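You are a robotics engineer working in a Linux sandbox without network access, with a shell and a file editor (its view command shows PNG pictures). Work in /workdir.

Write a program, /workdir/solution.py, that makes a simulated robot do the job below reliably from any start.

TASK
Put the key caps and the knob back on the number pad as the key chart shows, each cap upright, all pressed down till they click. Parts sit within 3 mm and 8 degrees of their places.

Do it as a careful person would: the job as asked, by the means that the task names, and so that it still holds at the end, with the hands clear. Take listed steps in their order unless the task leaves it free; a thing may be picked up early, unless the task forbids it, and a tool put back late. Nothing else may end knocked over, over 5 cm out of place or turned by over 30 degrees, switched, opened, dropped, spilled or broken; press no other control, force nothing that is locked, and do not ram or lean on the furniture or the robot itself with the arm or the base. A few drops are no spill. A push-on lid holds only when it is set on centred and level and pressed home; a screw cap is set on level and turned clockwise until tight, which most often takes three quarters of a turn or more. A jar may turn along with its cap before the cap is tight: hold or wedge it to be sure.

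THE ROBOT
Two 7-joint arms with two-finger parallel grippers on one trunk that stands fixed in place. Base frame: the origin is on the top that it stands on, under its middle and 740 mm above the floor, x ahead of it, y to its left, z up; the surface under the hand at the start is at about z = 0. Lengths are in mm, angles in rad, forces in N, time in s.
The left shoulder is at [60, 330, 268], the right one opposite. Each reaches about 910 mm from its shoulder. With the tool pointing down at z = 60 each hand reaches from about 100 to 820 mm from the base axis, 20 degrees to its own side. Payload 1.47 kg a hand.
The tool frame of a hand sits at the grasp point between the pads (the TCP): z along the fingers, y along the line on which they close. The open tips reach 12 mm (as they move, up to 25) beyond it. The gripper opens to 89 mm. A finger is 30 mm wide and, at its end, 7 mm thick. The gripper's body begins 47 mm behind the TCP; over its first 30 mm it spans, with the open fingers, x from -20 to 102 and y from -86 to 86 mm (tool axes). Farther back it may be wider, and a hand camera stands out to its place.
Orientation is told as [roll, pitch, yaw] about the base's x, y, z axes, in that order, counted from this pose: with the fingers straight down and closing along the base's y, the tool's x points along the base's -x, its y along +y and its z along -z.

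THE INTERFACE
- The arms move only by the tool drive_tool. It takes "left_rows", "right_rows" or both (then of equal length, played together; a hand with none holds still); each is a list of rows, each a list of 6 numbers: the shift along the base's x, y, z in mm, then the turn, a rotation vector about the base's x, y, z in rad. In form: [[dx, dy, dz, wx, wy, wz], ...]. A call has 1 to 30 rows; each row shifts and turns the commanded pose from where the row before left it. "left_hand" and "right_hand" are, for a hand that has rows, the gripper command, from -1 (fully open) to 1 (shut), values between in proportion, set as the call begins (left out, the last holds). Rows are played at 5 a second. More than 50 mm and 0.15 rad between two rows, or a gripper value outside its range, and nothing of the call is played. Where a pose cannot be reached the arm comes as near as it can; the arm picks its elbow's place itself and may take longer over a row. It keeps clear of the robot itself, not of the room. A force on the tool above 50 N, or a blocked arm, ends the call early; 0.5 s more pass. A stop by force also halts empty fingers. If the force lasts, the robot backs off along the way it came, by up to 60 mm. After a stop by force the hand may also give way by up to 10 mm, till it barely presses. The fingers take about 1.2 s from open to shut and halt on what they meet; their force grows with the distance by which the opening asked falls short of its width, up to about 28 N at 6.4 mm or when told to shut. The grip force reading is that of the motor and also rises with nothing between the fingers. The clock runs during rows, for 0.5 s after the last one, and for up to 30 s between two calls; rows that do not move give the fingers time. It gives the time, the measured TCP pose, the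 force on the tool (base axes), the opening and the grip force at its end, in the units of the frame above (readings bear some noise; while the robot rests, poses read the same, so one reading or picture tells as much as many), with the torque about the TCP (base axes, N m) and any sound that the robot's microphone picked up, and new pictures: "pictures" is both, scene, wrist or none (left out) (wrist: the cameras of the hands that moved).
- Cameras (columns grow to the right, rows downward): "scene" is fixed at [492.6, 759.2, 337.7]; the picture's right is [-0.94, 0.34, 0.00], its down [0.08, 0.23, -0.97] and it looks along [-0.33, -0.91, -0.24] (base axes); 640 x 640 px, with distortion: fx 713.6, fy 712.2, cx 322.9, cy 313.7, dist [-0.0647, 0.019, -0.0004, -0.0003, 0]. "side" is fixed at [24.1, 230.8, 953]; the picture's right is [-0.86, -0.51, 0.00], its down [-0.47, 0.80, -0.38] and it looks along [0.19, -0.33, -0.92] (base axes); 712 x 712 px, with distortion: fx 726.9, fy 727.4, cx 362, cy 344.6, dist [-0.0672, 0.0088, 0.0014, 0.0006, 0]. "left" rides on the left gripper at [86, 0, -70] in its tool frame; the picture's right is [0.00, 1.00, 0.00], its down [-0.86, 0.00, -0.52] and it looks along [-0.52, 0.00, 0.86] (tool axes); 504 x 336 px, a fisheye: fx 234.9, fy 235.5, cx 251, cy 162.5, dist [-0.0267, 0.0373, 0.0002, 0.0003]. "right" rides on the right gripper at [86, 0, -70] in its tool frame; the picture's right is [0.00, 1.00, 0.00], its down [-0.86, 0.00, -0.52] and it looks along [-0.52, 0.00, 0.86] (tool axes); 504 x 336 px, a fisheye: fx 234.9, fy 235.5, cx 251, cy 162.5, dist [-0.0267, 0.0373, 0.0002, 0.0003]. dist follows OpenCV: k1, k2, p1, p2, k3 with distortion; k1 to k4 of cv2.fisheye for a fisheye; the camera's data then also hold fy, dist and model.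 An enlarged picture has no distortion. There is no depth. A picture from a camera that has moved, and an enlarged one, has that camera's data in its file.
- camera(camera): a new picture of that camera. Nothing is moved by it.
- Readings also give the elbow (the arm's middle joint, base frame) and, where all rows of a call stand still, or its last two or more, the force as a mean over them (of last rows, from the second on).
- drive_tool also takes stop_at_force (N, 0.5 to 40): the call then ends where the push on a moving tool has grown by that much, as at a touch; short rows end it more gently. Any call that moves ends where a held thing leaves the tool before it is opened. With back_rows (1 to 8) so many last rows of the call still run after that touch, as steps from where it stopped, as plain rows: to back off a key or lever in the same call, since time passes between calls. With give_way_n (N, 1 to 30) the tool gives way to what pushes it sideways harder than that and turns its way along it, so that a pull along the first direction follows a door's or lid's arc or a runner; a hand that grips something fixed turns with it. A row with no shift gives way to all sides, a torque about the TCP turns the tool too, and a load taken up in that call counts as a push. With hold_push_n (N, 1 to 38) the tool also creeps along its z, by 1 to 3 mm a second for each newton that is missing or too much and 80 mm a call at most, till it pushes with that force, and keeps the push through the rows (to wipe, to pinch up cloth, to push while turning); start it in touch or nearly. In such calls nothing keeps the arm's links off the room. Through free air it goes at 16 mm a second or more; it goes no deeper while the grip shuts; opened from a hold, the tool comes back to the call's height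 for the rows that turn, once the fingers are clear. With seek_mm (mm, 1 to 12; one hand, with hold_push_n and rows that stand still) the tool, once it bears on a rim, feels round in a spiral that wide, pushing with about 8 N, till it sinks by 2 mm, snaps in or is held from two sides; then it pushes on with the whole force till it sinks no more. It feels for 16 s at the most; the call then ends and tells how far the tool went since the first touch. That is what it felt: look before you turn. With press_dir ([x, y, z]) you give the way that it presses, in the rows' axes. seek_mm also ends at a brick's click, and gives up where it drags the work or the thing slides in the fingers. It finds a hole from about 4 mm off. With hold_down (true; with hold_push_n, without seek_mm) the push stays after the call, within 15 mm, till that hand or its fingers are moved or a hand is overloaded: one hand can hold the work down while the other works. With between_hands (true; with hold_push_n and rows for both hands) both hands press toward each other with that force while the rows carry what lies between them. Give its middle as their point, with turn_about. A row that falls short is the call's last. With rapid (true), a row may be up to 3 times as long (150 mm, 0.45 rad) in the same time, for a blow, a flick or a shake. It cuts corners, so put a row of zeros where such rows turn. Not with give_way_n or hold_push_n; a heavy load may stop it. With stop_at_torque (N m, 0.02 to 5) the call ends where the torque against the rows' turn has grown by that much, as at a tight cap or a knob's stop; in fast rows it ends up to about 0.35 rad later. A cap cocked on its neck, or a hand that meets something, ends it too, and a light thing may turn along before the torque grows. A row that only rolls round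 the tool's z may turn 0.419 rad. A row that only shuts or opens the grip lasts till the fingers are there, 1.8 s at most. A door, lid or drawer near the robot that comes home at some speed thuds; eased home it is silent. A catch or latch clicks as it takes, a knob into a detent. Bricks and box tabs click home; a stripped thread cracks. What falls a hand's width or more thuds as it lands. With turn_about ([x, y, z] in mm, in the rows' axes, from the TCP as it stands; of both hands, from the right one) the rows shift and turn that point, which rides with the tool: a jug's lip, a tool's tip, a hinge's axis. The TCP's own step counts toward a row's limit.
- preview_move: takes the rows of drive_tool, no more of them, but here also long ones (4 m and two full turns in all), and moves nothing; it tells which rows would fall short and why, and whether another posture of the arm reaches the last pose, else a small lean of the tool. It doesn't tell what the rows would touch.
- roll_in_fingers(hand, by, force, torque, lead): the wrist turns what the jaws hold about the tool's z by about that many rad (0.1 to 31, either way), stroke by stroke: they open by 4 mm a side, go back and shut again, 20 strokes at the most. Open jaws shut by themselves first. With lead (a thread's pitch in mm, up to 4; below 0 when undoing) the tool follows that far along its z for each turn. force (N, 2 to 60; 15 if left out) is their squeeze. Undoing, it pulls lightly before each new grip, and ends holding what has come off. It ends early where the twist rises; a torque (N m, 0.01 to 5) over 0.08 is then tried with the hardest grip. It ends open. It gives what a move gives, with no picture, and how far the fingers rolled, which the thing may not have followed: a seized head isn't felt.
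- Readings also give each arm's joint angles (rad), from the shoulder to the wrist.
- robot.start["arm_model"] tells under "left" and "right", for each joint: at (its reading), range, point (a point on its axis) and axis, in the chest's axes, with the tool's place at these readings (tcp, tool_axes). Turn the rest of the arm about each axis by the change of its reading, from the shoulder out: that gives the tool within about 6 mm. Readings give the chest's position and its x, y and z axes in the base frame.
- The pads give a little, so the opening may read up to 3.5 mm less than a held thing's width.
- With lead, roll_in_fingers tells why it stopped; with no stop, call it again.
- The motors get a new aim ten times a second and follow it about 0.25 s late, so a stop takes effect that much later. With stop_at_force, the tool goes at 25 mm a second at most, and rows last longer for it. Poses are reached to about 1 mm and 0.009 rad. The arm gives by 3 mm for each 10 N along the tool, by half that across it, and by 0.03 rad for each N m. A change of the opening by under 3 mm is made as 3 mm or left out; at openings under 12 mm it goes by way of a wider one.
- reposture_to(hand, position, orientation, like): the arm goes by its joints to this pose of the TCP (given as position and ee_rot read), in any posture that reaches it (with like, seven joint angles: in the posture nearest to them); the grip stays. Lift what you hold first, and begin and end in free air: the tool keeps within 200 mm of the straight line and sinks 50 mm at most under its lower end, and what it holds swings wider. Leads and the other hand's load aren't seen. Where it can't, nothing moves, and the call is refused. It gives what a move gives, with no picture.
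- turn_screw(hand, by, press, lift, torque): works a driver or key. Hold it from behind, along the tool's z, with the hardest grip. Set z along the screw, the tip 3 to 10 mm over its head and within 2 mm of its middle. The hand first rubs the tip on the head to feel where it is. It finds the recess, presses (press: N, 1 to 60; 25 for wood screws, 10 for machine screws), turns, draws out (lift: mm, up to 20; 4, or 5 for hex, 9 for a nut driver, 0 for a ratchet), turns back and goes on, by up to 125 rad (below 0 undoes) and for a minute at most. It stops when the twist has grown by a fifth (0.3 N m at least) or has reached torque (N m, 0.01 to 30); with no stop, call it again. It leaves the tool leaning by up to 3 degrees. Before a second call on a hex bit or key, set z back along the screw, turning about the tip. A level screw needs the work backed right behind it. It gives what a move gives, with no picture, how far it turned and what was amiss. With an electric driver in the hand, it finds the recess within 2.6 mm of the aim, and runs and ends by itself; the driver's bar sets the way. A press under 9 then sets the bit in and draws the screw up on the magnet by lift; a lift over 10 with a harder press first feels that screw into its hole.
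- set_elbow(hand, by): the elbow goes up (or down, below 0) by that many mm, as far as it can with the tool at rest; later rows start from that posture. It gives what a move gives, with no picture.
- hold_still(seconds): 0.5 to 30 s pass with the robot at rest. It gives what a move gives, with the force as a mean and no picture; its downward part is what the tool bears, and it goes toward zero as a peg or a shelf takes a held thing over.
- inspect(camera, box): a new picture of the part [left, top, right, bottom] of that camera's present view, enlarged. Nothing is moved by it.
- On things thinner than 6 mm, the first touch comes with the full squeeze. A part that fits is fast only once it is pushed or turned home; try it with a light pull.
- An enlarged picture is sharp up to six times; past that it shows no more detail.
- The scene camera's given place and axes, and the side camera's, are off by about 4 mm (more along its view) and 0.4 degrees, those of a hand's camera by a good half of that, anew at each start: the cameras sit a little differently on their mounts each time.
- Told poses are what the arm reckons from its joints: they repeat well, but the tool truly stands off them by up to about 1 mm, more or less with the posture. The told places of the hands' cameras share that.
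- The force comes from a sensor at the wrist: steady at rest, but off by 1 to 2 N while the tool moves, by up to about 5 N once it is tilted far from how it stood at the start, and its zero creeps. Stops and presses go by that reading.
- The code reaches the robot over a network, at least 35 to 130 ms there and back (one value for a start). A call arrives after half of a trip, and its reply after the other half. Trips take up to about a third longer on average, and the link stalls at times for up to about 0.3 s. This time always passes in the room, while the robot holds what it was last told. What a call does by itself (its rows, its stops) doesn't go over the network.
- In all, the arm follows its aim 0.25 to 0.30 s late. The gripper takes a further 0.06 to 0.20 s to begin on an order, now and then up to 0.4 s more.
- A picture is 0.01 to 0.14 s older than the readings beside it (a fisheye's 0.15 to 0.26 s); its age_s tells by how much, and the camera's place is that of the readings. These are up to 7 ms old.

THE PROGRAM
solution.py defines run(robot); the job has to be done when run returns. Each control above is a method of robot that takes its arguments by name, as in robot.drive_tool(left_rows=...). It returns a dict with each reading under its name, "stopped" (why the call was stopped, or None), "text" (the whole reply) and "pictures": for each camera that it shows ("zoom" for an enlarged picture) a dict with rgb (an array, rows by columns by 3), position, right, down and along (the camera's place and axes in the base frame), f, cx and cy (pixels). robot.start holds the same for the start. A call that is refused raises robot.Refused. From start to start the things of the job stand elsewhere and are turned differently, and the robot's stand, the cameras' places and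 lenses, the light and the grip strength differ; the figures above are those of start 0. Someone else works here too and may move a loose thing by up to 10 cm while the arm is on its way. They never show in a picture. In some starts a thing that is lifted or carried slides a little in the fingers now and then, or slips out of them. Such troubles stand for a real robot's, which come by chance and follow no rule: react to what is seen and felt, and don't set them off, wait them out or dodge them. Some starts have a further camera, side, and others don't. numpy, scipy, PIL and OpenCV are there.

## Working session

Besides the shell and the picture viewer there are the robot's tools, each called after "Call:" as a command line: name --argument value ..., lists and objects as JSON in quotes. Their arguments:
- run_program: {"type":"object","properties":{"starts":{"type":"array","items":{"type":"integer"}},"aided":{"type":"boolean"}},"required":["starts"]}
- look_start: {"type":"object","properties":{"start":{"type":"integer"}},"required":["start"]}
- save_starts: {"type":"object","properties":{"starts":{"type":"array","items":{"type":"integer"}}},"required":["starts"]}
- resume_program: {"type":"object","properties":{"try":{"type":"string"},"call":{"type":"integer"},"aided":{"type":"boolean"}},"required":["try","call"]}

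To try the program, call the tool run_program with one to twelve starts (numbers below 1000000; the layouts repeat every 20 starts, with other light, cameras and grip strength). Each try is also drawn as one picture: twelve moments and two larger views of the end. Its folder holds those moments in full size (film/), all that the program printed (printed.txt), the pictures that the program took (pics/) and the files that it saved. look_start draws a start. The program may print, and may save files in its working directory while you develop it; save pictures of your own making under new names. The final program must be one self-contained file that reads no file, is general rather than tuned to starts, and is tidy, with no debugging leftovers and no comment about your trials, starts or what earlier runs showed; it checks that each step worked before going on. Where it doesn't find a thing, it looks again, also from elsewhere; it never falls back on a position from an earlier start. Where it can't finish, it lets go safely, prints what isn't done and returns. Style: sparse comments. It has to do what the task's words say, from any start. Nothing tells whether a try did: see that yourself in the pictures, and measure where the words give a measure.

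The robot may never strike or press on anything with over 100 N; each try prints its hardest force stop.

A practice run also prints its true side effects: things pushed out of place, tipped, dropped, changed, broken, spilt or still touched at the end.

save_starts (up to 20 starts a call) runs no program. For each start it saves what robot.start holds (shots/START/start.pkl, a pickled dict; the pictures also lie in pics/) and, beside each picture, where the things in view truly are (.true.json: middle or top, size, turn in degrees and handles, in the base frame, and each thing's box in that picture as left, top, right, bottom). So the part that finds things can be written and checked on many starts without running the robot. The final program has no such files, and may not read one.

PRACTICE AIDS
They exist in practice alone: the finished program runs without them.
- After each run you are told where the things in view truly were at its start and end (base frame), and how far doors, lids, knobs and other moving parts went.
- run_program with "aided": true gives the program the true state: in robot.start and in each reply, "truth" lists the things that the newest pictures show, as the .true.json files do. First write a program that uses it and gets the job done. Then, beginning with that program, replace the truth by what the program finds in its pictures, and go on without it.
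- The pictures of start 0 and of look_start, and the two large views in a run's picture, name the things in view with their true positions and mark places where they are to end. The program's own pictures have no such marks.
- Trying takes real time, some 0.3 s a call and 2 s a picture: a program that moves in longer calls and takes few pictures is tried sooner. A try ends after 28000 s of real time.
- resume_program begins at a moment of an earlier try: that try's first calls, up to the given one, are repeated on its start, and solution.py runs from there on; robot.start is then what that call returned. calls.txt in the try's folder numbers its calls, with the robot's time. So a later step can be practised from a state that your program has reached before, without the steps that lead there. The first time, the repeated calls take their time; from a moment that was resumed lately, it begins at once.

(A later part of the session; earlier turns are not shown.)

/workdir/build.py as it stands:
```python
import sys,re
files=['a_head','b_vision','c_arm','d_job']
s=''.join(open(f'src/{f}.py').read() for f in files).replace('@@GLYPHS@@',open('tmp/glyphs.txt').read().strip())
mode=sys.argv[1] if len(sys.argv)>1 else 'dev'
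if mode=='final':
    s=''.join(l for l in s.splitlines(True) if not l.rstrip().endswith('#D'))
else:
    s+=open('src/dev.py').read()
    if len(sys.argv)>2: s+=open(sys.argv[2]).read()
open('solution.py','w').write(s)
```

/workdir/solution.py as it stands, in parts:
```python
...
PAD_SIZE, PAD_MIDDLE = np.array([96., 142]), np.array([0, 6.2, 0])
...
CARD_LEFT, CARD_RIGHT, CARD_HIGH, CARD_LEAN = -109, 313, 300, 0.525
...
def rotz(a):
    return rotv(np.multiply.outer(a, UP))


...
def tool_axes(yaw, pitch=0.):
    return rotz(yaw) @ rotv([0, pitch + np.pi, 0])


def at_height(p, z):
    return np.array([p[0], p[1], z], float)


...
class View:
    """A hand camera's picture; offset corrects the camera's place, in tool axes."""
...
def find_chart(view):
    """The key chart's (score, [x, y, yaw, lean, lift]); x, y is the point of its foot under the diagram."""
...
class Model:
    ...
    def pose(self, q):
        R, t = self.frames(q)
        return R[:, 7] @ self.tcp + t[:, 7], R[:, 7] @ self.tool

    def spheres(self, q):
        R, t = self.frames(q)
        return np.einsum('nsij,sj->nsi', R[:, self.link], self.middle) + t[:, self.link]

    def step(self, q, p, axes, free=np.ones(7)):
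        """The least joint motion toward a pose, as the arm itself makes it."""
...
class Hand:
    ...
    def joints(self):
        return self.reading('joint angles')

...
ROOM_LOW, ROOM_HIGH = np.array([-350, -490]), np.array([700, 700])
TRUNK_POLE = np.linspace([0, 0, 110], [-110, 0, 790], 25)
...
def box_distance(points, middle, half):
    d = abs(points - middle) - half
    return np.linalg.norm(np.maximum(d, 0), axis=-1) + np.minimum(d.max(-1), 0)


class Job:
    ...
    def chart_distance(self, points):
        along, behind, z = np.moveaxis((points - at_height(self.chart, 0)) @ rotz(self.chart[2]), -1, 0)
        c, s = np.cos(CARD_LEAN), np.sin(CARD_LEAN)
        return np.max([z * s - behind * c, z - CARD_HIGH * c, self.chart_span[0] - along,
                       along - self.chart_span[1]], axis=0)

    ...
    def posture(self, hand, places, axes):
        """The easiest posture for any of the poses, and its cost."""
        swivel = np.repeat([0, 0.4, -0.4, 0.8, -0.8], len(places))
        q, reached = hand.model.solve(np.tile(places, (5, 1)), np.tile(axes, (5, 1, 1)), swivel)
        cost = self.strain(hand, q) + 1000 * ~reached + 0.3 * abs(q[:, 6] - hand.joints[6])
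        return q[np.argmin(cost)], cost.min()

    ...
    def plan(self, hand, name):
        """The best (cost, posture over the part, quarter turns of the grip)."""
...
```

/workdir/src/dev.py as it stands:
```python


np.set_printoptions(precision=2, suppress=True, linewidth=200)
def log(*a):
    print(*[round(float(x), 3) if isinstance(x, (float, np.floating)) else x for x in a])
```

Call:
run_program --starts '[0]'

```text
start 0: the program ran to its end; ended at 151 s after 123 calls; force stops 0; side effects: none; picture: runs/012_start0/film.png
truly, at the start (base frame, mm): number pad middle [274.0, 2.0, 15.0], turned -90.0 degrees; volume knob middle [426.0, -72.0, 9.0], turned 124.0 degrees; key cap middle [373.0, -105.0, 7.0], turned -57.0 degrees; key cap middle [212.0, -107.0, 7.0], turned -91.0 degrees; key cap middle [313.0, 157.0, 7.0], turned 164.0 degrees; key cap middle [367.0, 191.0, 7.0], turned -114.0 degrees; key cap middle [358.0, -172.0, 7.0], turned -174.0 degrees; key cap middle [142.0, -123.0, 7.0], turned 11.0 degrees; key cap middle [275.0, 159.0, 7.0], turned 172.0 degrees; key cap middle [164.0, -8.0, 7.0], turned -62.0 degrees; long key cap middle [419.0, -154.0, 7.0], turned -93.0 degrees; key cap middle [76.0, 69.0, 7.0], turned 100.0 degrees; key cap middle [194.0, -188.0, 7.0], turned 11.0 degrees; key cap middle [241.0, 233.0, 7.0], turned -177.0 degrees; key cap middle [382.0, 22.0, 7.0], turned 172.0 degrees; key cap middle [109.0, 12.0, 7.0], turned -156.0 degrees
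truly, at the end (base frame, mm): number pad middle [274.0, 2.0, 15.0], turned -90.0 degrees; volume knob middle [426.0, -72.0, 9.0], turned 124.0 degrees; key cap middle [373.0, -105.0, 7.0], turned -57.0 degrees; key cap middle [212.0, -107.0, 7.0], turned -91.0 degrees; key cap middle [319.0, 177.0, 7.0], turned 168.0 degrees; key cap middle [367.0, 191.0, 7.0], turned -114.0 degrees; key cap middle [358.0, -172.0, 7.0], turned -174.0 degrees; key cap middle [142.0, -123.0, 7.0], turned 11.0 degrees; key cap middle [275.0, 159.0, 7.0], turned 172.0 degrees; key cap middle [164.0, -8.0, 7.0], turned -62.0 degrees; long key cap middle [419.0, -154.0, 7.0], turned -93.0 degrees; key cap middle [76.0, 69.0, 7.0], turned 100.0 degrees; key cap middle [194.0, -188.0, 7.0], turned 11.0 degrees; key cap middle [241.0, 233.0, 7.0], turned -177.0 degrees; key cap middle [382.0, 22.0, 7.0], turned 172.0 degrees; key cap middle [109.0, 12.0, 7.0], turned -156.0 degrees
2873.] [-0.33  0.06 22.5 ]
     lifted gap 14.4 0.968 [ 1.9  -1.06 20.  ] [-0.34  0.02]
  look / / 0.995 [316.29 159.79  14.  ] 164.96
    ["stopped in row 11 (left hand): the force on the tool changed by as much as was asked; the commanded pose now lies on the row's line, as far along as the tool go"] [316.5 160.3  25.3]
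RES depth 2.395 cmd 13.5 dz -0.1 gap 14.4 [-0.2 -0.2  0.3] 3.0 table 0.433 rot [   5.    1. 2881.] [-0.09 -0.49 22.9 ]
     lifted gap 14.4 0.955 [ 0.95 -0.82 20.78] [-0.75  0.72]
  look / / 0.997 [316.24 159.16  14.  ] 165.364
    ["stopped in row 11 (left hand): the force on the tool changed by as much as was asked; the commanded pose now lies on the row's line, as far along as the tool go"] [316.2 158.7  25.2]
RES depth 2.121 cmd 12 dz 0.0 gap 14.4 [-0.1 -0.4  0.1] 14.6 table 0.359 rot [  -1.   -2. 2883.] [ 0.26  0.04 23.2 ]
     lifted gap 14.4 0.966 [ 1.14 -0.79 20.73] [-0.98 -0.17]
  look / / 0.996 [316.37 160.4   14.  ] 165.421
    ["stopped in row 10 (left hand): the force on the tool changed by as much as was asked; the commanded pose now lies on the row's line, as far along as the tool go"] [317.  160.8  25.2]
RES depth 2.721 cmd 0 dz 0.0 gap 14.4 [ 0.1 -0.2  0.5] 27.9 table 0.359 rot [  -2.    0. 2892.] [-0.37 -0.6  22.6 ]
     lifted gap 14.4 0.969 [ 0.78 -0.91 20.44] [-0.66  0.19]
  look / / 0.996 [316.21 161.03  14.  ] 166.049
    ["stopped in row 10 (left hand): the force on the tool changed by as much as was asked; the commanded pose now lies on the row's line, as far along as the tool go"] [316.2 161.1  25.2]
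RES depth 1.933 cmd 13.5 dz 0.5 gap 13.7 [-0.1  0.1  2.3] 1.2 table 0.371 rot [  -2.    0. 2892.] [ 0.79 -0.23 23.9 ]
  look / / 0.996 [316.89 163.49  14.  ] 166.125
    ["stopped in row 11 (left hand): the force on the tool changed by as much as was asked; the commanded pose now lies on the row's line, as far along as the tool go"] [316.4 163.4  25.5]
RES depth 2.106 cmd 12 dz 0.0 gap 14.4 [0.  0.1 0. ] 15.8 table 0.644 rot [   5.   -2. 2901.] [ 0.21 -0.19 23.5 ]
     lifted gap 14.4 0.965 [ 0.73 -1.01 21.33] [ 0.93 -1.27]
  look / / 0.995 [316.98 164.49  14.  ] 166.837
    ["stopped in row 10 (left hand): the force on the tool changed by as much as was asked; the commanded pose now lies on the row's line, as far along as the tool go"] [317.4 164.4  25.3]
RES depth 1.921 cmd 0 dz 0.7 gap 0.0 [-0.1  0.6  2.9] 22.4 table 0.459 rot [  -4.    0. 2915.] [ 0.12  0.01 24.2 ]
  look / - 0.568 [322.13 162.46  14.  ] 165.686
```

```bash
cd /workdir && grep -v stopped runs/012_start0/printed.txt | cut -c1-200; ls runs/012_start0/pics/*zoom.png | tail -4
```

```text
  look / / 0.996 [315.49 157.67  14.  ] 164.302
RES depth 2.895 cmd 13.5 dz 0.0 gap 14.8 [ 0.  -0.1  0.2] 2.9 table 0.533 rot [  -2.    3. 2864.] [-0.49  0.23 22.6 ]
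     lifted gap 14.8 0.947 [ 1.02 -1.18 20.33] [-1.    1.03]
  look / / 0.996 [314.46 158.85  14.  ] 164.352
RES depth 3.233 cmd 12 dz -0.1 gap 14.8 [-0.3  0.   0. ] 15.3 table 0.571 rot [   5.    0. 2873.] [-0.66 -0.45 22.2 ]
     lifted gap 14.8 0.955 [ 2.01 -0.83 19.36] [ 1.07 -1.53]
  look / / 0.996 [315.23 159.04  14.  ] 164.866
RES depth 2.806 cmd 0 dz -0.1 gap 14.4 [ 0.1 -0.4 -0.1] 27.9 table 0.444 rot [  -4.    2. 2873.] [-0.33  0.06 22.5 ]
     lifted gap 14.4 0.968 [ 1.9  -1.06 20.  ] [-0.34  0.02]
  look / / 0.995 [316.29 159.79  14.  ] 164.96
RES depth 2.395 cmd 13.5 dz -0.1 gap 14.4 [-0.2 -0.2  0.3] 3.0 table 0.433 rot [   5.    1. 2881.] [-0.09 -0.49 22.9 ]
     lifted gap 14.4 0.955 [ 0.95 -0.82 20.78] [-0.75  0.72]
  look / / 0.997 [316.24 159.16  14.  ] 165.364
RES depth 2.121 cmd 12 dz 0.0 gap 14.4 [-0.1 -0.4  0.1] 14.6 table 0.359 rot [  -1.   -2. 2883.] [ 0.26  0.04 23.2 ]
     lifted gap 14.4 0.966 [ 1.14 -0.79 20.73] [-0.98 -0.17]
  look / / 0.996 [316.37 160.4   14.  ] 165.421
RES depth 2.721 cmd 0 dz 0.0 gap 14.4 [ 0.1 -0.2  0.5] 27.9 table 0.359 rot [  -2.    0. 2892.] [-0.37 -0.6  22.6 ]
     lifted gap 14.4 0.969 [ 0.78 -0.91 20.44] [-0.66  0.19]
  look / / 0.996 [316.21 161.03  14.  ] 166.049
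RES depth 1.933 cmd 13.5 dz 0.5 gap 13.7 [-0.1  0.1  2.3] 1.2 table 0.371 rot [  -2.    0. 2892.] [ 0.79 -0.23 23.9 ]
  look / / 0.996 [316.89 163.49  14.  ] 166.125
RES depth 2.106 cmd 12 dz 0.0 gap 14.4 [0.  0.1 0. ] 15.8 table 0.644 rot [   5.   -2. 2901.] [ 0.21 -0.19 23.5 ]
     lifted gap 14.4 0.965 [ 0.73 -1.01 21.33] [ 0.93 -1.27]
  look / / 0.995 [316.98 164.49  14.  ] 166.837
RES depth 1.921 cmd 0 dz 0.7 gap 0.0 [-0.1  0.6  2.9] 22.4 table 0.459 rot [  -4.    0. 2915.] [ 0.12  0.01 24.2 ]
  look / - 0.568 [322.13 162.46  14.  ] 165.686
runs/012_start0/pics/118_zoom.png
runs/012_start0/pics/128_zoom.png
runs/012_start0/pics/133_zoom.png
runs/012_start0/pics/145_zoom.png
```

```bash
cd /workdir && python3 build.py dev && ls shots/0 shots/0/pics && python3 -c "
import json
d=json.load(open('shots/0/pics/000_side.true.json'))
print(str(d)[:600])
" && cat > tmp/t_plan.py <<'EOF'
import sys,pickle,json,glob,time
sys.path.insert(0,'/workdir')
from solution import *
class R: pass
for s in range(20):
    r=R(); r.start=pickle.load(open(f'shots/{s}/start.pkl','rb'))
    job=Job(r)
    things={}
    for f in glob.glob(f'shots/{s}/pics/*.true.json'):
        d=json.load(open(f))
        d=d['things'] if isinstance(d,dict) else d
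        for t in d: things[(t['name'],tuple(t['middle']))]=t
    best=max((find_chart(View(r.start['pictures'][c])) for c in ('left','right')),key=lambda f:f[0])
    print(s,'chart',round(best[0],2),best[1],len(things))
    pickle.dump((best,things),open(f'tmp/lay{s}.pkl','wb'))
EOF
python3 tmp/t_plan.py
```

```text
shots/0:
pics
start.pkl

shots/0/pics:
000_left.json
000_left.png
000_left.true.json
000_right.json
000_right.png
000_right.true.json
000_scene.json
000_scene.png
000_scene.true.json
000_side.json
000_side.png
000_side.true.json
{'time_s': 0.0, 'things': [{'name': 'number pad', 'centre': [274.0, 2.0, 15.0], 'size': [96.0, 142.0, 29.0], 'yaw': -90.0, 'tilt': 0, 'foot_top_z': [0.0, 29.0], 'box': [230, 340, 353, 446]}, {'name': 'volume knob', 'centre': [426.0, -72.0, 9.0], 'size': [16.0, 16.0, 18.0], 'yaw': 124.0, 'tilt': 0, 'foot_top_z': [0.0, 18.0], 'box': [225, 293, 238, 308]}, {'name': 'key cap', 'centre': [373.0, -105.0, 7.0], 'size': [18.0, 18.0, 14.0], 'yaw': -57.0, 'tilt': 0, 'foot_top_z': [0.0, 14.0], 'box': [268, 293, 281, 307]}, {'name': 'key cap', 'centre': [212.0, -107.0, 7.0], 'size': [18.0, 18.0, 14.0], 'yTraceback (most recent call last):
  File "/workdir/tmp/t_plan.py", line 12, in <module>
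    for t in d: things[(t['name'],tuple(t['middle']))]=t
                                        ~^^^^^^^^^^
KeyError: 'middle'
```

```bash
cd /workdir && sed -i "s/t\['middle'\]/t.get('centre',t.get('top',[0]))/" tmp/t_plan.py && python3 tmp/t_plan.py
```

```text
0 chart 0.7 [475.39  11.98  -1.61   0.5    3.79] 16
1 chart 0.92 [446.27 292.28  -1.73   0.52   2.44] 16
2 chart 0.61 [539.47  70.24  -1.55   0.52  -3.43] 16
3 chart 0.85 [490.68  98.67  -1.42   0.53   0.59] 16
4 chart 0.7 [441.49  -4.29  -1.53   0.52   9.23] 16
5 chart 0.76 [464.87 164.35  -1.68   0.52   4.27] 16
6 chart 0.71 [487.01  27.1   -1.5    0.5    5.73] 16
7 chart 0.61 [504.68 -31.85  -1.58   0.51   1.49] 16
8 chart 0.65 [472.08  85.08  -1.52   0.5    5.02] 16
9 chart 0.61 [498.65  31.31  -1.65   0.51  -1.3 ] 16
10 chart 0.88 [424.32  57.78  -1.64   0.53   1.96] 16
11 chart 0.78 [487.07 -68.85  -1.54   0.52   5.51] 16
12 chart 0.68 [415.93 127.31  -1.36   0.53   6.03] 16
13 chart 0.53 [451.91  71.34  -1.52   0.49  -2.06] 16
14 chart 0.64 [504.51   0.31  -1.71   0.51   3.94] 16
15 chart 0.68 [506.32 225.9   -1.76   0.52   3.12] 16
16 chart 0.63 [514.67 114.74  -1.61   0.52   0.55] 16
17 chart 0.67 [489.5  166.31  -1.66   0.52  10.11] 16
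18 chart 0.65 [475.35 -39.86  -1.57   0.51   1.52] 16
19 chart 0.71 [488.86 134.88  -1.72   0.51   2.93] 16
```

```bash
cd /workdir && cat > tmp/t_plan2.py <<'EOF'
import sys,pickle,json,glob,time
sys.path.insert(0,'/workdir')
from solution import *
class R: pass
for s in range(20):
    r=R(); r.start=pickle.load(open(f'shots/{s}/start.pkl','rb'))
    job=Job(r)
    best,things=pickle.load(open(f'tmp/lay{s}.pkl','rb'))
    job.chart=best[1]; job.chart_span=(CARD_LEFT,CARD_RIGHT)
    names=['knob','Esc','Num','/','x','-','7','8','9','+','4','5','6','1','2']
    T=list(things.values())
    small=[n for n in names if n not in('knob','+')]
    for t in T:
        c=np.array(t['centre']); yaw=np.radians(t['yaw'])
        if t['name']=='number pad': job.pad=np.r_[at_height(c,0)-rotz(yaw)@PAD_MIDDLE,yaw]
        elif t['name']=='volume knob': job.loose['knob']=(1,at_height(c,18),0)
        elif t['name']=='long key cap': job.loose['+']=(1,at_height(c,14),yaw)
        elif t['name']=='key cap': job.loose[small.pop(0)]=(1,at_height(c,14),yaw)
    for hand in job.hands:
        side=np.sign(hand.model.base[1])
        places = hand.model.base + np.array([[290, 30 * side, 530], [270, 130 * side, 530]])
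        q,c=job.posture(hand, places[::-1], tool_axes(np.full(2, side * 1.9)))
        hand.reply=dict(hand.reply); hand.reply[hand.side+'_joint angles']=q
    out=[]
    for n in job.loose:
        c=[job.plan(h,n)[0] for h in job.hands]
        if c[0]>8: out.append(f"{n}@{job.loose[n][1][:2].astype(int)}:{c[0]:.0f}/{c[1]:.0f}")
    print(s,'pad',job.pad[:2].astype(int),' '.join(out))
EOF
python3 tmp/t_plan2.py
```

```text
0 pad [267   1] 8@[275 159]:28/1 4@[76 69]:181/155 6@[241 233]:94/3 2@[109  12]:141/141
1 pad [295  88] knob@[487 -78]:183/190 x@[350 332]:12/1031 -@[371 -51]:15/64 9@[301 190]:23/1 +@[ 428 -166]:10/27 4@[212 199]:102/3 6@[211 294]:2235/25 2@[195  94]:30/1
2 pad [306 -14] 4@[118  83]:48/3 6@[167 115]:60/1
3 pad [348   5] 4@[102 161]:1309/132 6@[181 198]:251/12
4 pad [265 -16] 8@[198 102]:35/1 4@[101 144]:122/10 6@[154 191]:1302/132
5 pad [268  93] Num@[160  96]:46/1 x@[293 233]:48/1 8@[340 247]:11/4 9@[255 217]:73/1 4@[ 49 204]:2322/272 6@[146 227]:2285/156 1@[318 190]:11/3 2@[153 168]:132/3
6 pad [295   6] x@[457 192]:18/4 8@[244 187]:65/1 4@[191 228]:2267/18 2@[217 112]:33/1
7 pad [337 -21] 4@[260 255]:83/3 6@[237 210]:84/2
8 pad [329   6] x@[428 198]:15/8 4@[222 195]:86/0 1@[442  54]:19/10
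9 pad [334 -23] 4@[154 218]:2313/175 6@[178 154]:85/1
10 pad [218 -49] x@[314 202]:17/0 7@[ 182 -246]:15/2252 +@[ 207 -332]:148/2250 4@[131  89]:48/2 6@[215 183]:84/2 2@[120 -52]:19/37
11 pad [270 -80] x@[231 193]:77/1 +@[ 432 -310]:1229/22 4@[222 156]:60/0
12 pad [282 -23] 8@[294 187]:28/1 4@[ 61 124]:99/136 2@[124  17]:18/18
13 pad [338 -53] 7@[ 126 -162]:14/548 4@[246 181]:61/3
14 pad [318 -14] 8@[211 117]:40/1 4@[122  72]:42/6 6@[333 227]:10/2
15 pad [329  48] 8@[168 141]:79/1 9@[206 121]:45/0 4@[298 310]:60/5 6@[287 231]:52/2 2@[253 157]:41/1
16 pad [265 -18] 8@[204  93]:25/1 4@[293 259]:56/3 6@[202 133]:57/1
17 pad [287  -1] Esc@[430   8]:16/5 x@[247 215]:77/1 -@[422 -89]:8/6 4@[157 201]:2276/142
18 pad [ 317 -115] -@[ 437 -260]:16/11 +@[ 397 -371]:1009/8 4@[114 -44]:21/32
19 pad [317  43] x@[261 249]:80/2 8@[295 200]:33/1 4@[187 234]:2253/130 2@[153  67]:24/1
```

```bash
cd /workdir && cat > tmp/t_plan3.py <<'EOF'
import sys,pickle,json,glob,time
sys.path.insert(0,'/workdir')
from solution import *
class R: pass
def detail(self,hand,q):
    model, other = hand.model, self.other(hand)
    balls = model.spheres(q[None])[0]
    out=[]
    rest=other.model.spheres(other.joints[None])[0]
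    for i,(p,r,k) in enumerate(zip(balls,model.radius,model.link)):
        if k<2: continue
        d={'room':min((p[:2]-ROOM_LOW).min(),(ROOM_HIGH-p[:2]).min()),'chart':self.chart_distance(p),'foot':max(np.linalg.norm(p[:2])-50,p[2]-90),
           'plate':box_distance(p,[-10,0,95],[77,28,13]),'pole':np.linalg.norm(TRUNK_POLE-p,axis=1).min()-25}
        e=np.linalg.norm(rest-p,axis=1)-other.model.radius
        d[f'other{other.model.link[e.argmin()]}']=e.min()
        if k>4:
            e=np.where(model.link<3,np.linalg.norm(balls-p,axis=1)-model.radius,999); d[f'own{model.link[e.argmin()]}']=e.min()
        n=min(d,key=d.get); out.append((round(d[n]-r),n,int(k),i-(len(balls)-11) if k==7 else 0))
    return sorted(out)[:2]
for s in range(20):
    r=R(); r.start=pickle.load(open(f'shots/{s}/start.pkl','rb'))
    job=Job(r)
    best,things=pickle.load(open(f'tmp/lay{s}.pkl','rb'))
    job.chart=best[1]; job.chart_span=(CARD_LEFT,CARD_RIGHT)
    names=['knob','Esc','Num','/','x','-','7','8','9','+','4','5','6','1','2']
    T=list(things.values())
    small=[n for n in names if n not in('knob','+')]
    for t in T:
        c=np.array(t['centre']); yaw=np.radians(t['yaw'])
        if t['name']=='number pad': job.pad=np.r_[at_height(c,0)-rotz(yaw)@PAD_MIDDLE,yaw]
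        elif t['name']=='volume knob': job.loose['knob']=(1,at_height(c,18),0)
        elif t['name']=='long key cap': job.loose['+']=(1,at_height(c,14),yaw)
        elif t['name']=='key cap': job.loose[small.pop(0)]=(1,at_height(c,14),yaw)
    for hand in job.hands:
        side=np.sign(hand.model.base[1])
        places = hand.model.base + np.array([[290, 30 * side, 530], [270, 130 * side, 530]])
        q,c=job.posture(hand, places[::-1], tool_axes(np.full(2, side * 1.9)))
        hand.reply=dict(hand.reply); hand.reply[hand.side+'_joint angles']=q
        if s==0: print(q)
    for n in job.loose:
        pl=[job.plan(h,n) for h in job.hands]
        if min(p[0] for p in pl)>15:
            k=int(np.argmin([p[0] for p in pl])); h=job.hands[k]; q=pl[k][1][None]
            p,ax=h.model.pose(q)
            for z in (80,50,25,25): q=h.model.step(q,at_height(p[0],z),ax)
            print(s,n,job.loose[n][1][:2].astype(int),h.side,round(pl[k][0]),q[0],detail(job,h,q[0]),round(job.chart_distance(at_height(p[0],0))))
EOF
python3 tmp/t_plan3.py
```

```text
[-0.45 -0.36  0.    1.49  0.    2.01 -1.69]
[-0.1  -0.38  0.    1.51 -0.    2.02 -1.34]
0 4 [76 69] right 155 [ 1.04  0.21  0.46  2.51 -0.21  0.46 -0.06] [(-7, 'pole', 5, 0), (-5, 'foot', 7, 5)] 347
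0 2 [109  12] left 141 [ 1.42 -0.02  0.    2.78  0.    0.38  1.84] [(-5, 'plate', 7, 5), (10, 'plate', 7, 7)] 317
1 knob [487 -78] left 183 [ 0.76  0.67  0.    1.72  0.    0.76 -0.81] [(-22, 'chart', 7, 8), (1, 'chart', 6, 0)] 46
1 - [371 -51] left 15 [ 0.89  0.41  0.    2.16  0.    0.58 -2.01] [(11, 'chart', 7, 0), (23, 'chart', 7, 5)] 38
1 6 [211 294] right 25 [ 1.    0.89  0.46  1.41 -0.44  0.94  0.72] [(6, 'other1', 5, 0), (41, 'other0', 7, 5)] 201
3 4 [102 161] right 132 [ 1.49  0.41  0.    2.15 -0.    0.58  0.82] [(6, 'other2', 6, 0), (14, 'other1', 6, 0)] 325
4 6 [154 191] right 132 [ 1.39  0.5  -0.    2.   -0.    0.64 -1.  ] [(0, 'other1', 6, 0), (7, 'other1', 6, 0)] 242
5 4 [ 49 204] right 272 [ 1.59  0.51  0.    1.98 -0.    0.65  1.5 ] [(-40, 'other1', 6, 0), (-28, 'other1', 6, 0)] 361
5 6 [146 227] right 156 [ 1.42  0.59  0.    1.85 -0.    0.71 -1.41] [(-12, 'other1', 6, 0), (-4, 'other1', 6, 0)] 280
6 4 [191 228] right 18 [ 0.95  0.67  0.44  1.79 -0.39  0.77 -1.19] [(10, 'other0', 7, 9), (10, 'other1', 6, 0)] 244
9 4 [154 218] right 175 [ 1.4   0.57  0.    1.88  0.    0.69 -1.22] [(-19, 'other1', 6, 0), (-10, 'other1', 6, 0)] 310
10 7 [ 182 -246] left 15 [ 0.99  0.72  0.44  1.71 -0.4   0.81  1.14] [(18, 'other1', 5, 0), (20, 'other1', 6, 0)] 192
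10 + [ 207 -332] left 148 [ 1.08  1.03  0.47  1.15 -0.46  1.06  1.84] [(-6, 'other1', 5, 0), (27, 'other0', 7, 8)] 166
10 2 [120 -52] left 19 [ 1.41  0.15 -0.    2.55 -0.    0.44  0.26] [(8, 'plate', 7, 4), (16, 'pole', 5, 0)] 257
11 + [ 432 -310] right 22 [ 0.05  0.12 -0.    2.61  0.    0.42  1.73] [(31, 'chart', 7, 3), (34, 'chart', 7, 1)] 55
12 4 [ 61 124] left 99 [ 1.57 -0.44 -0.    3.17  0.    0.41  2.82] [(27, 'own1', 5, 0), (34, 'foot', 7, 8)] 301
12 2 [124  17] right 18 [ 1.39  0.07 -0.    2.68  0.    0.4   1.81] [(9, 'plate', 7, 4), (20, 'plate', 7, 8)] 267
17 4 [157 201] right 142 [ 1.39  0.53  0.    1.96  0.    0.66 -1.58] [(-6, 'other1', 6, 0), (1, 'other1', 6, 0)] 289
18 4 [114 -44] left 21 [ 1.43  0.13 -0.    2.59 -0.    0.43  0.62] [(6, 'plate', 7, 4), (13, 'pole', 5, 0)] 313
19 4 [187 234] right 130 [ 0.97  0.68  0.44  1.76 -0.39  0.78 -2.34] [(4, 'other1', 6, 0), (11, 'other1', 6, 0)] 271
```

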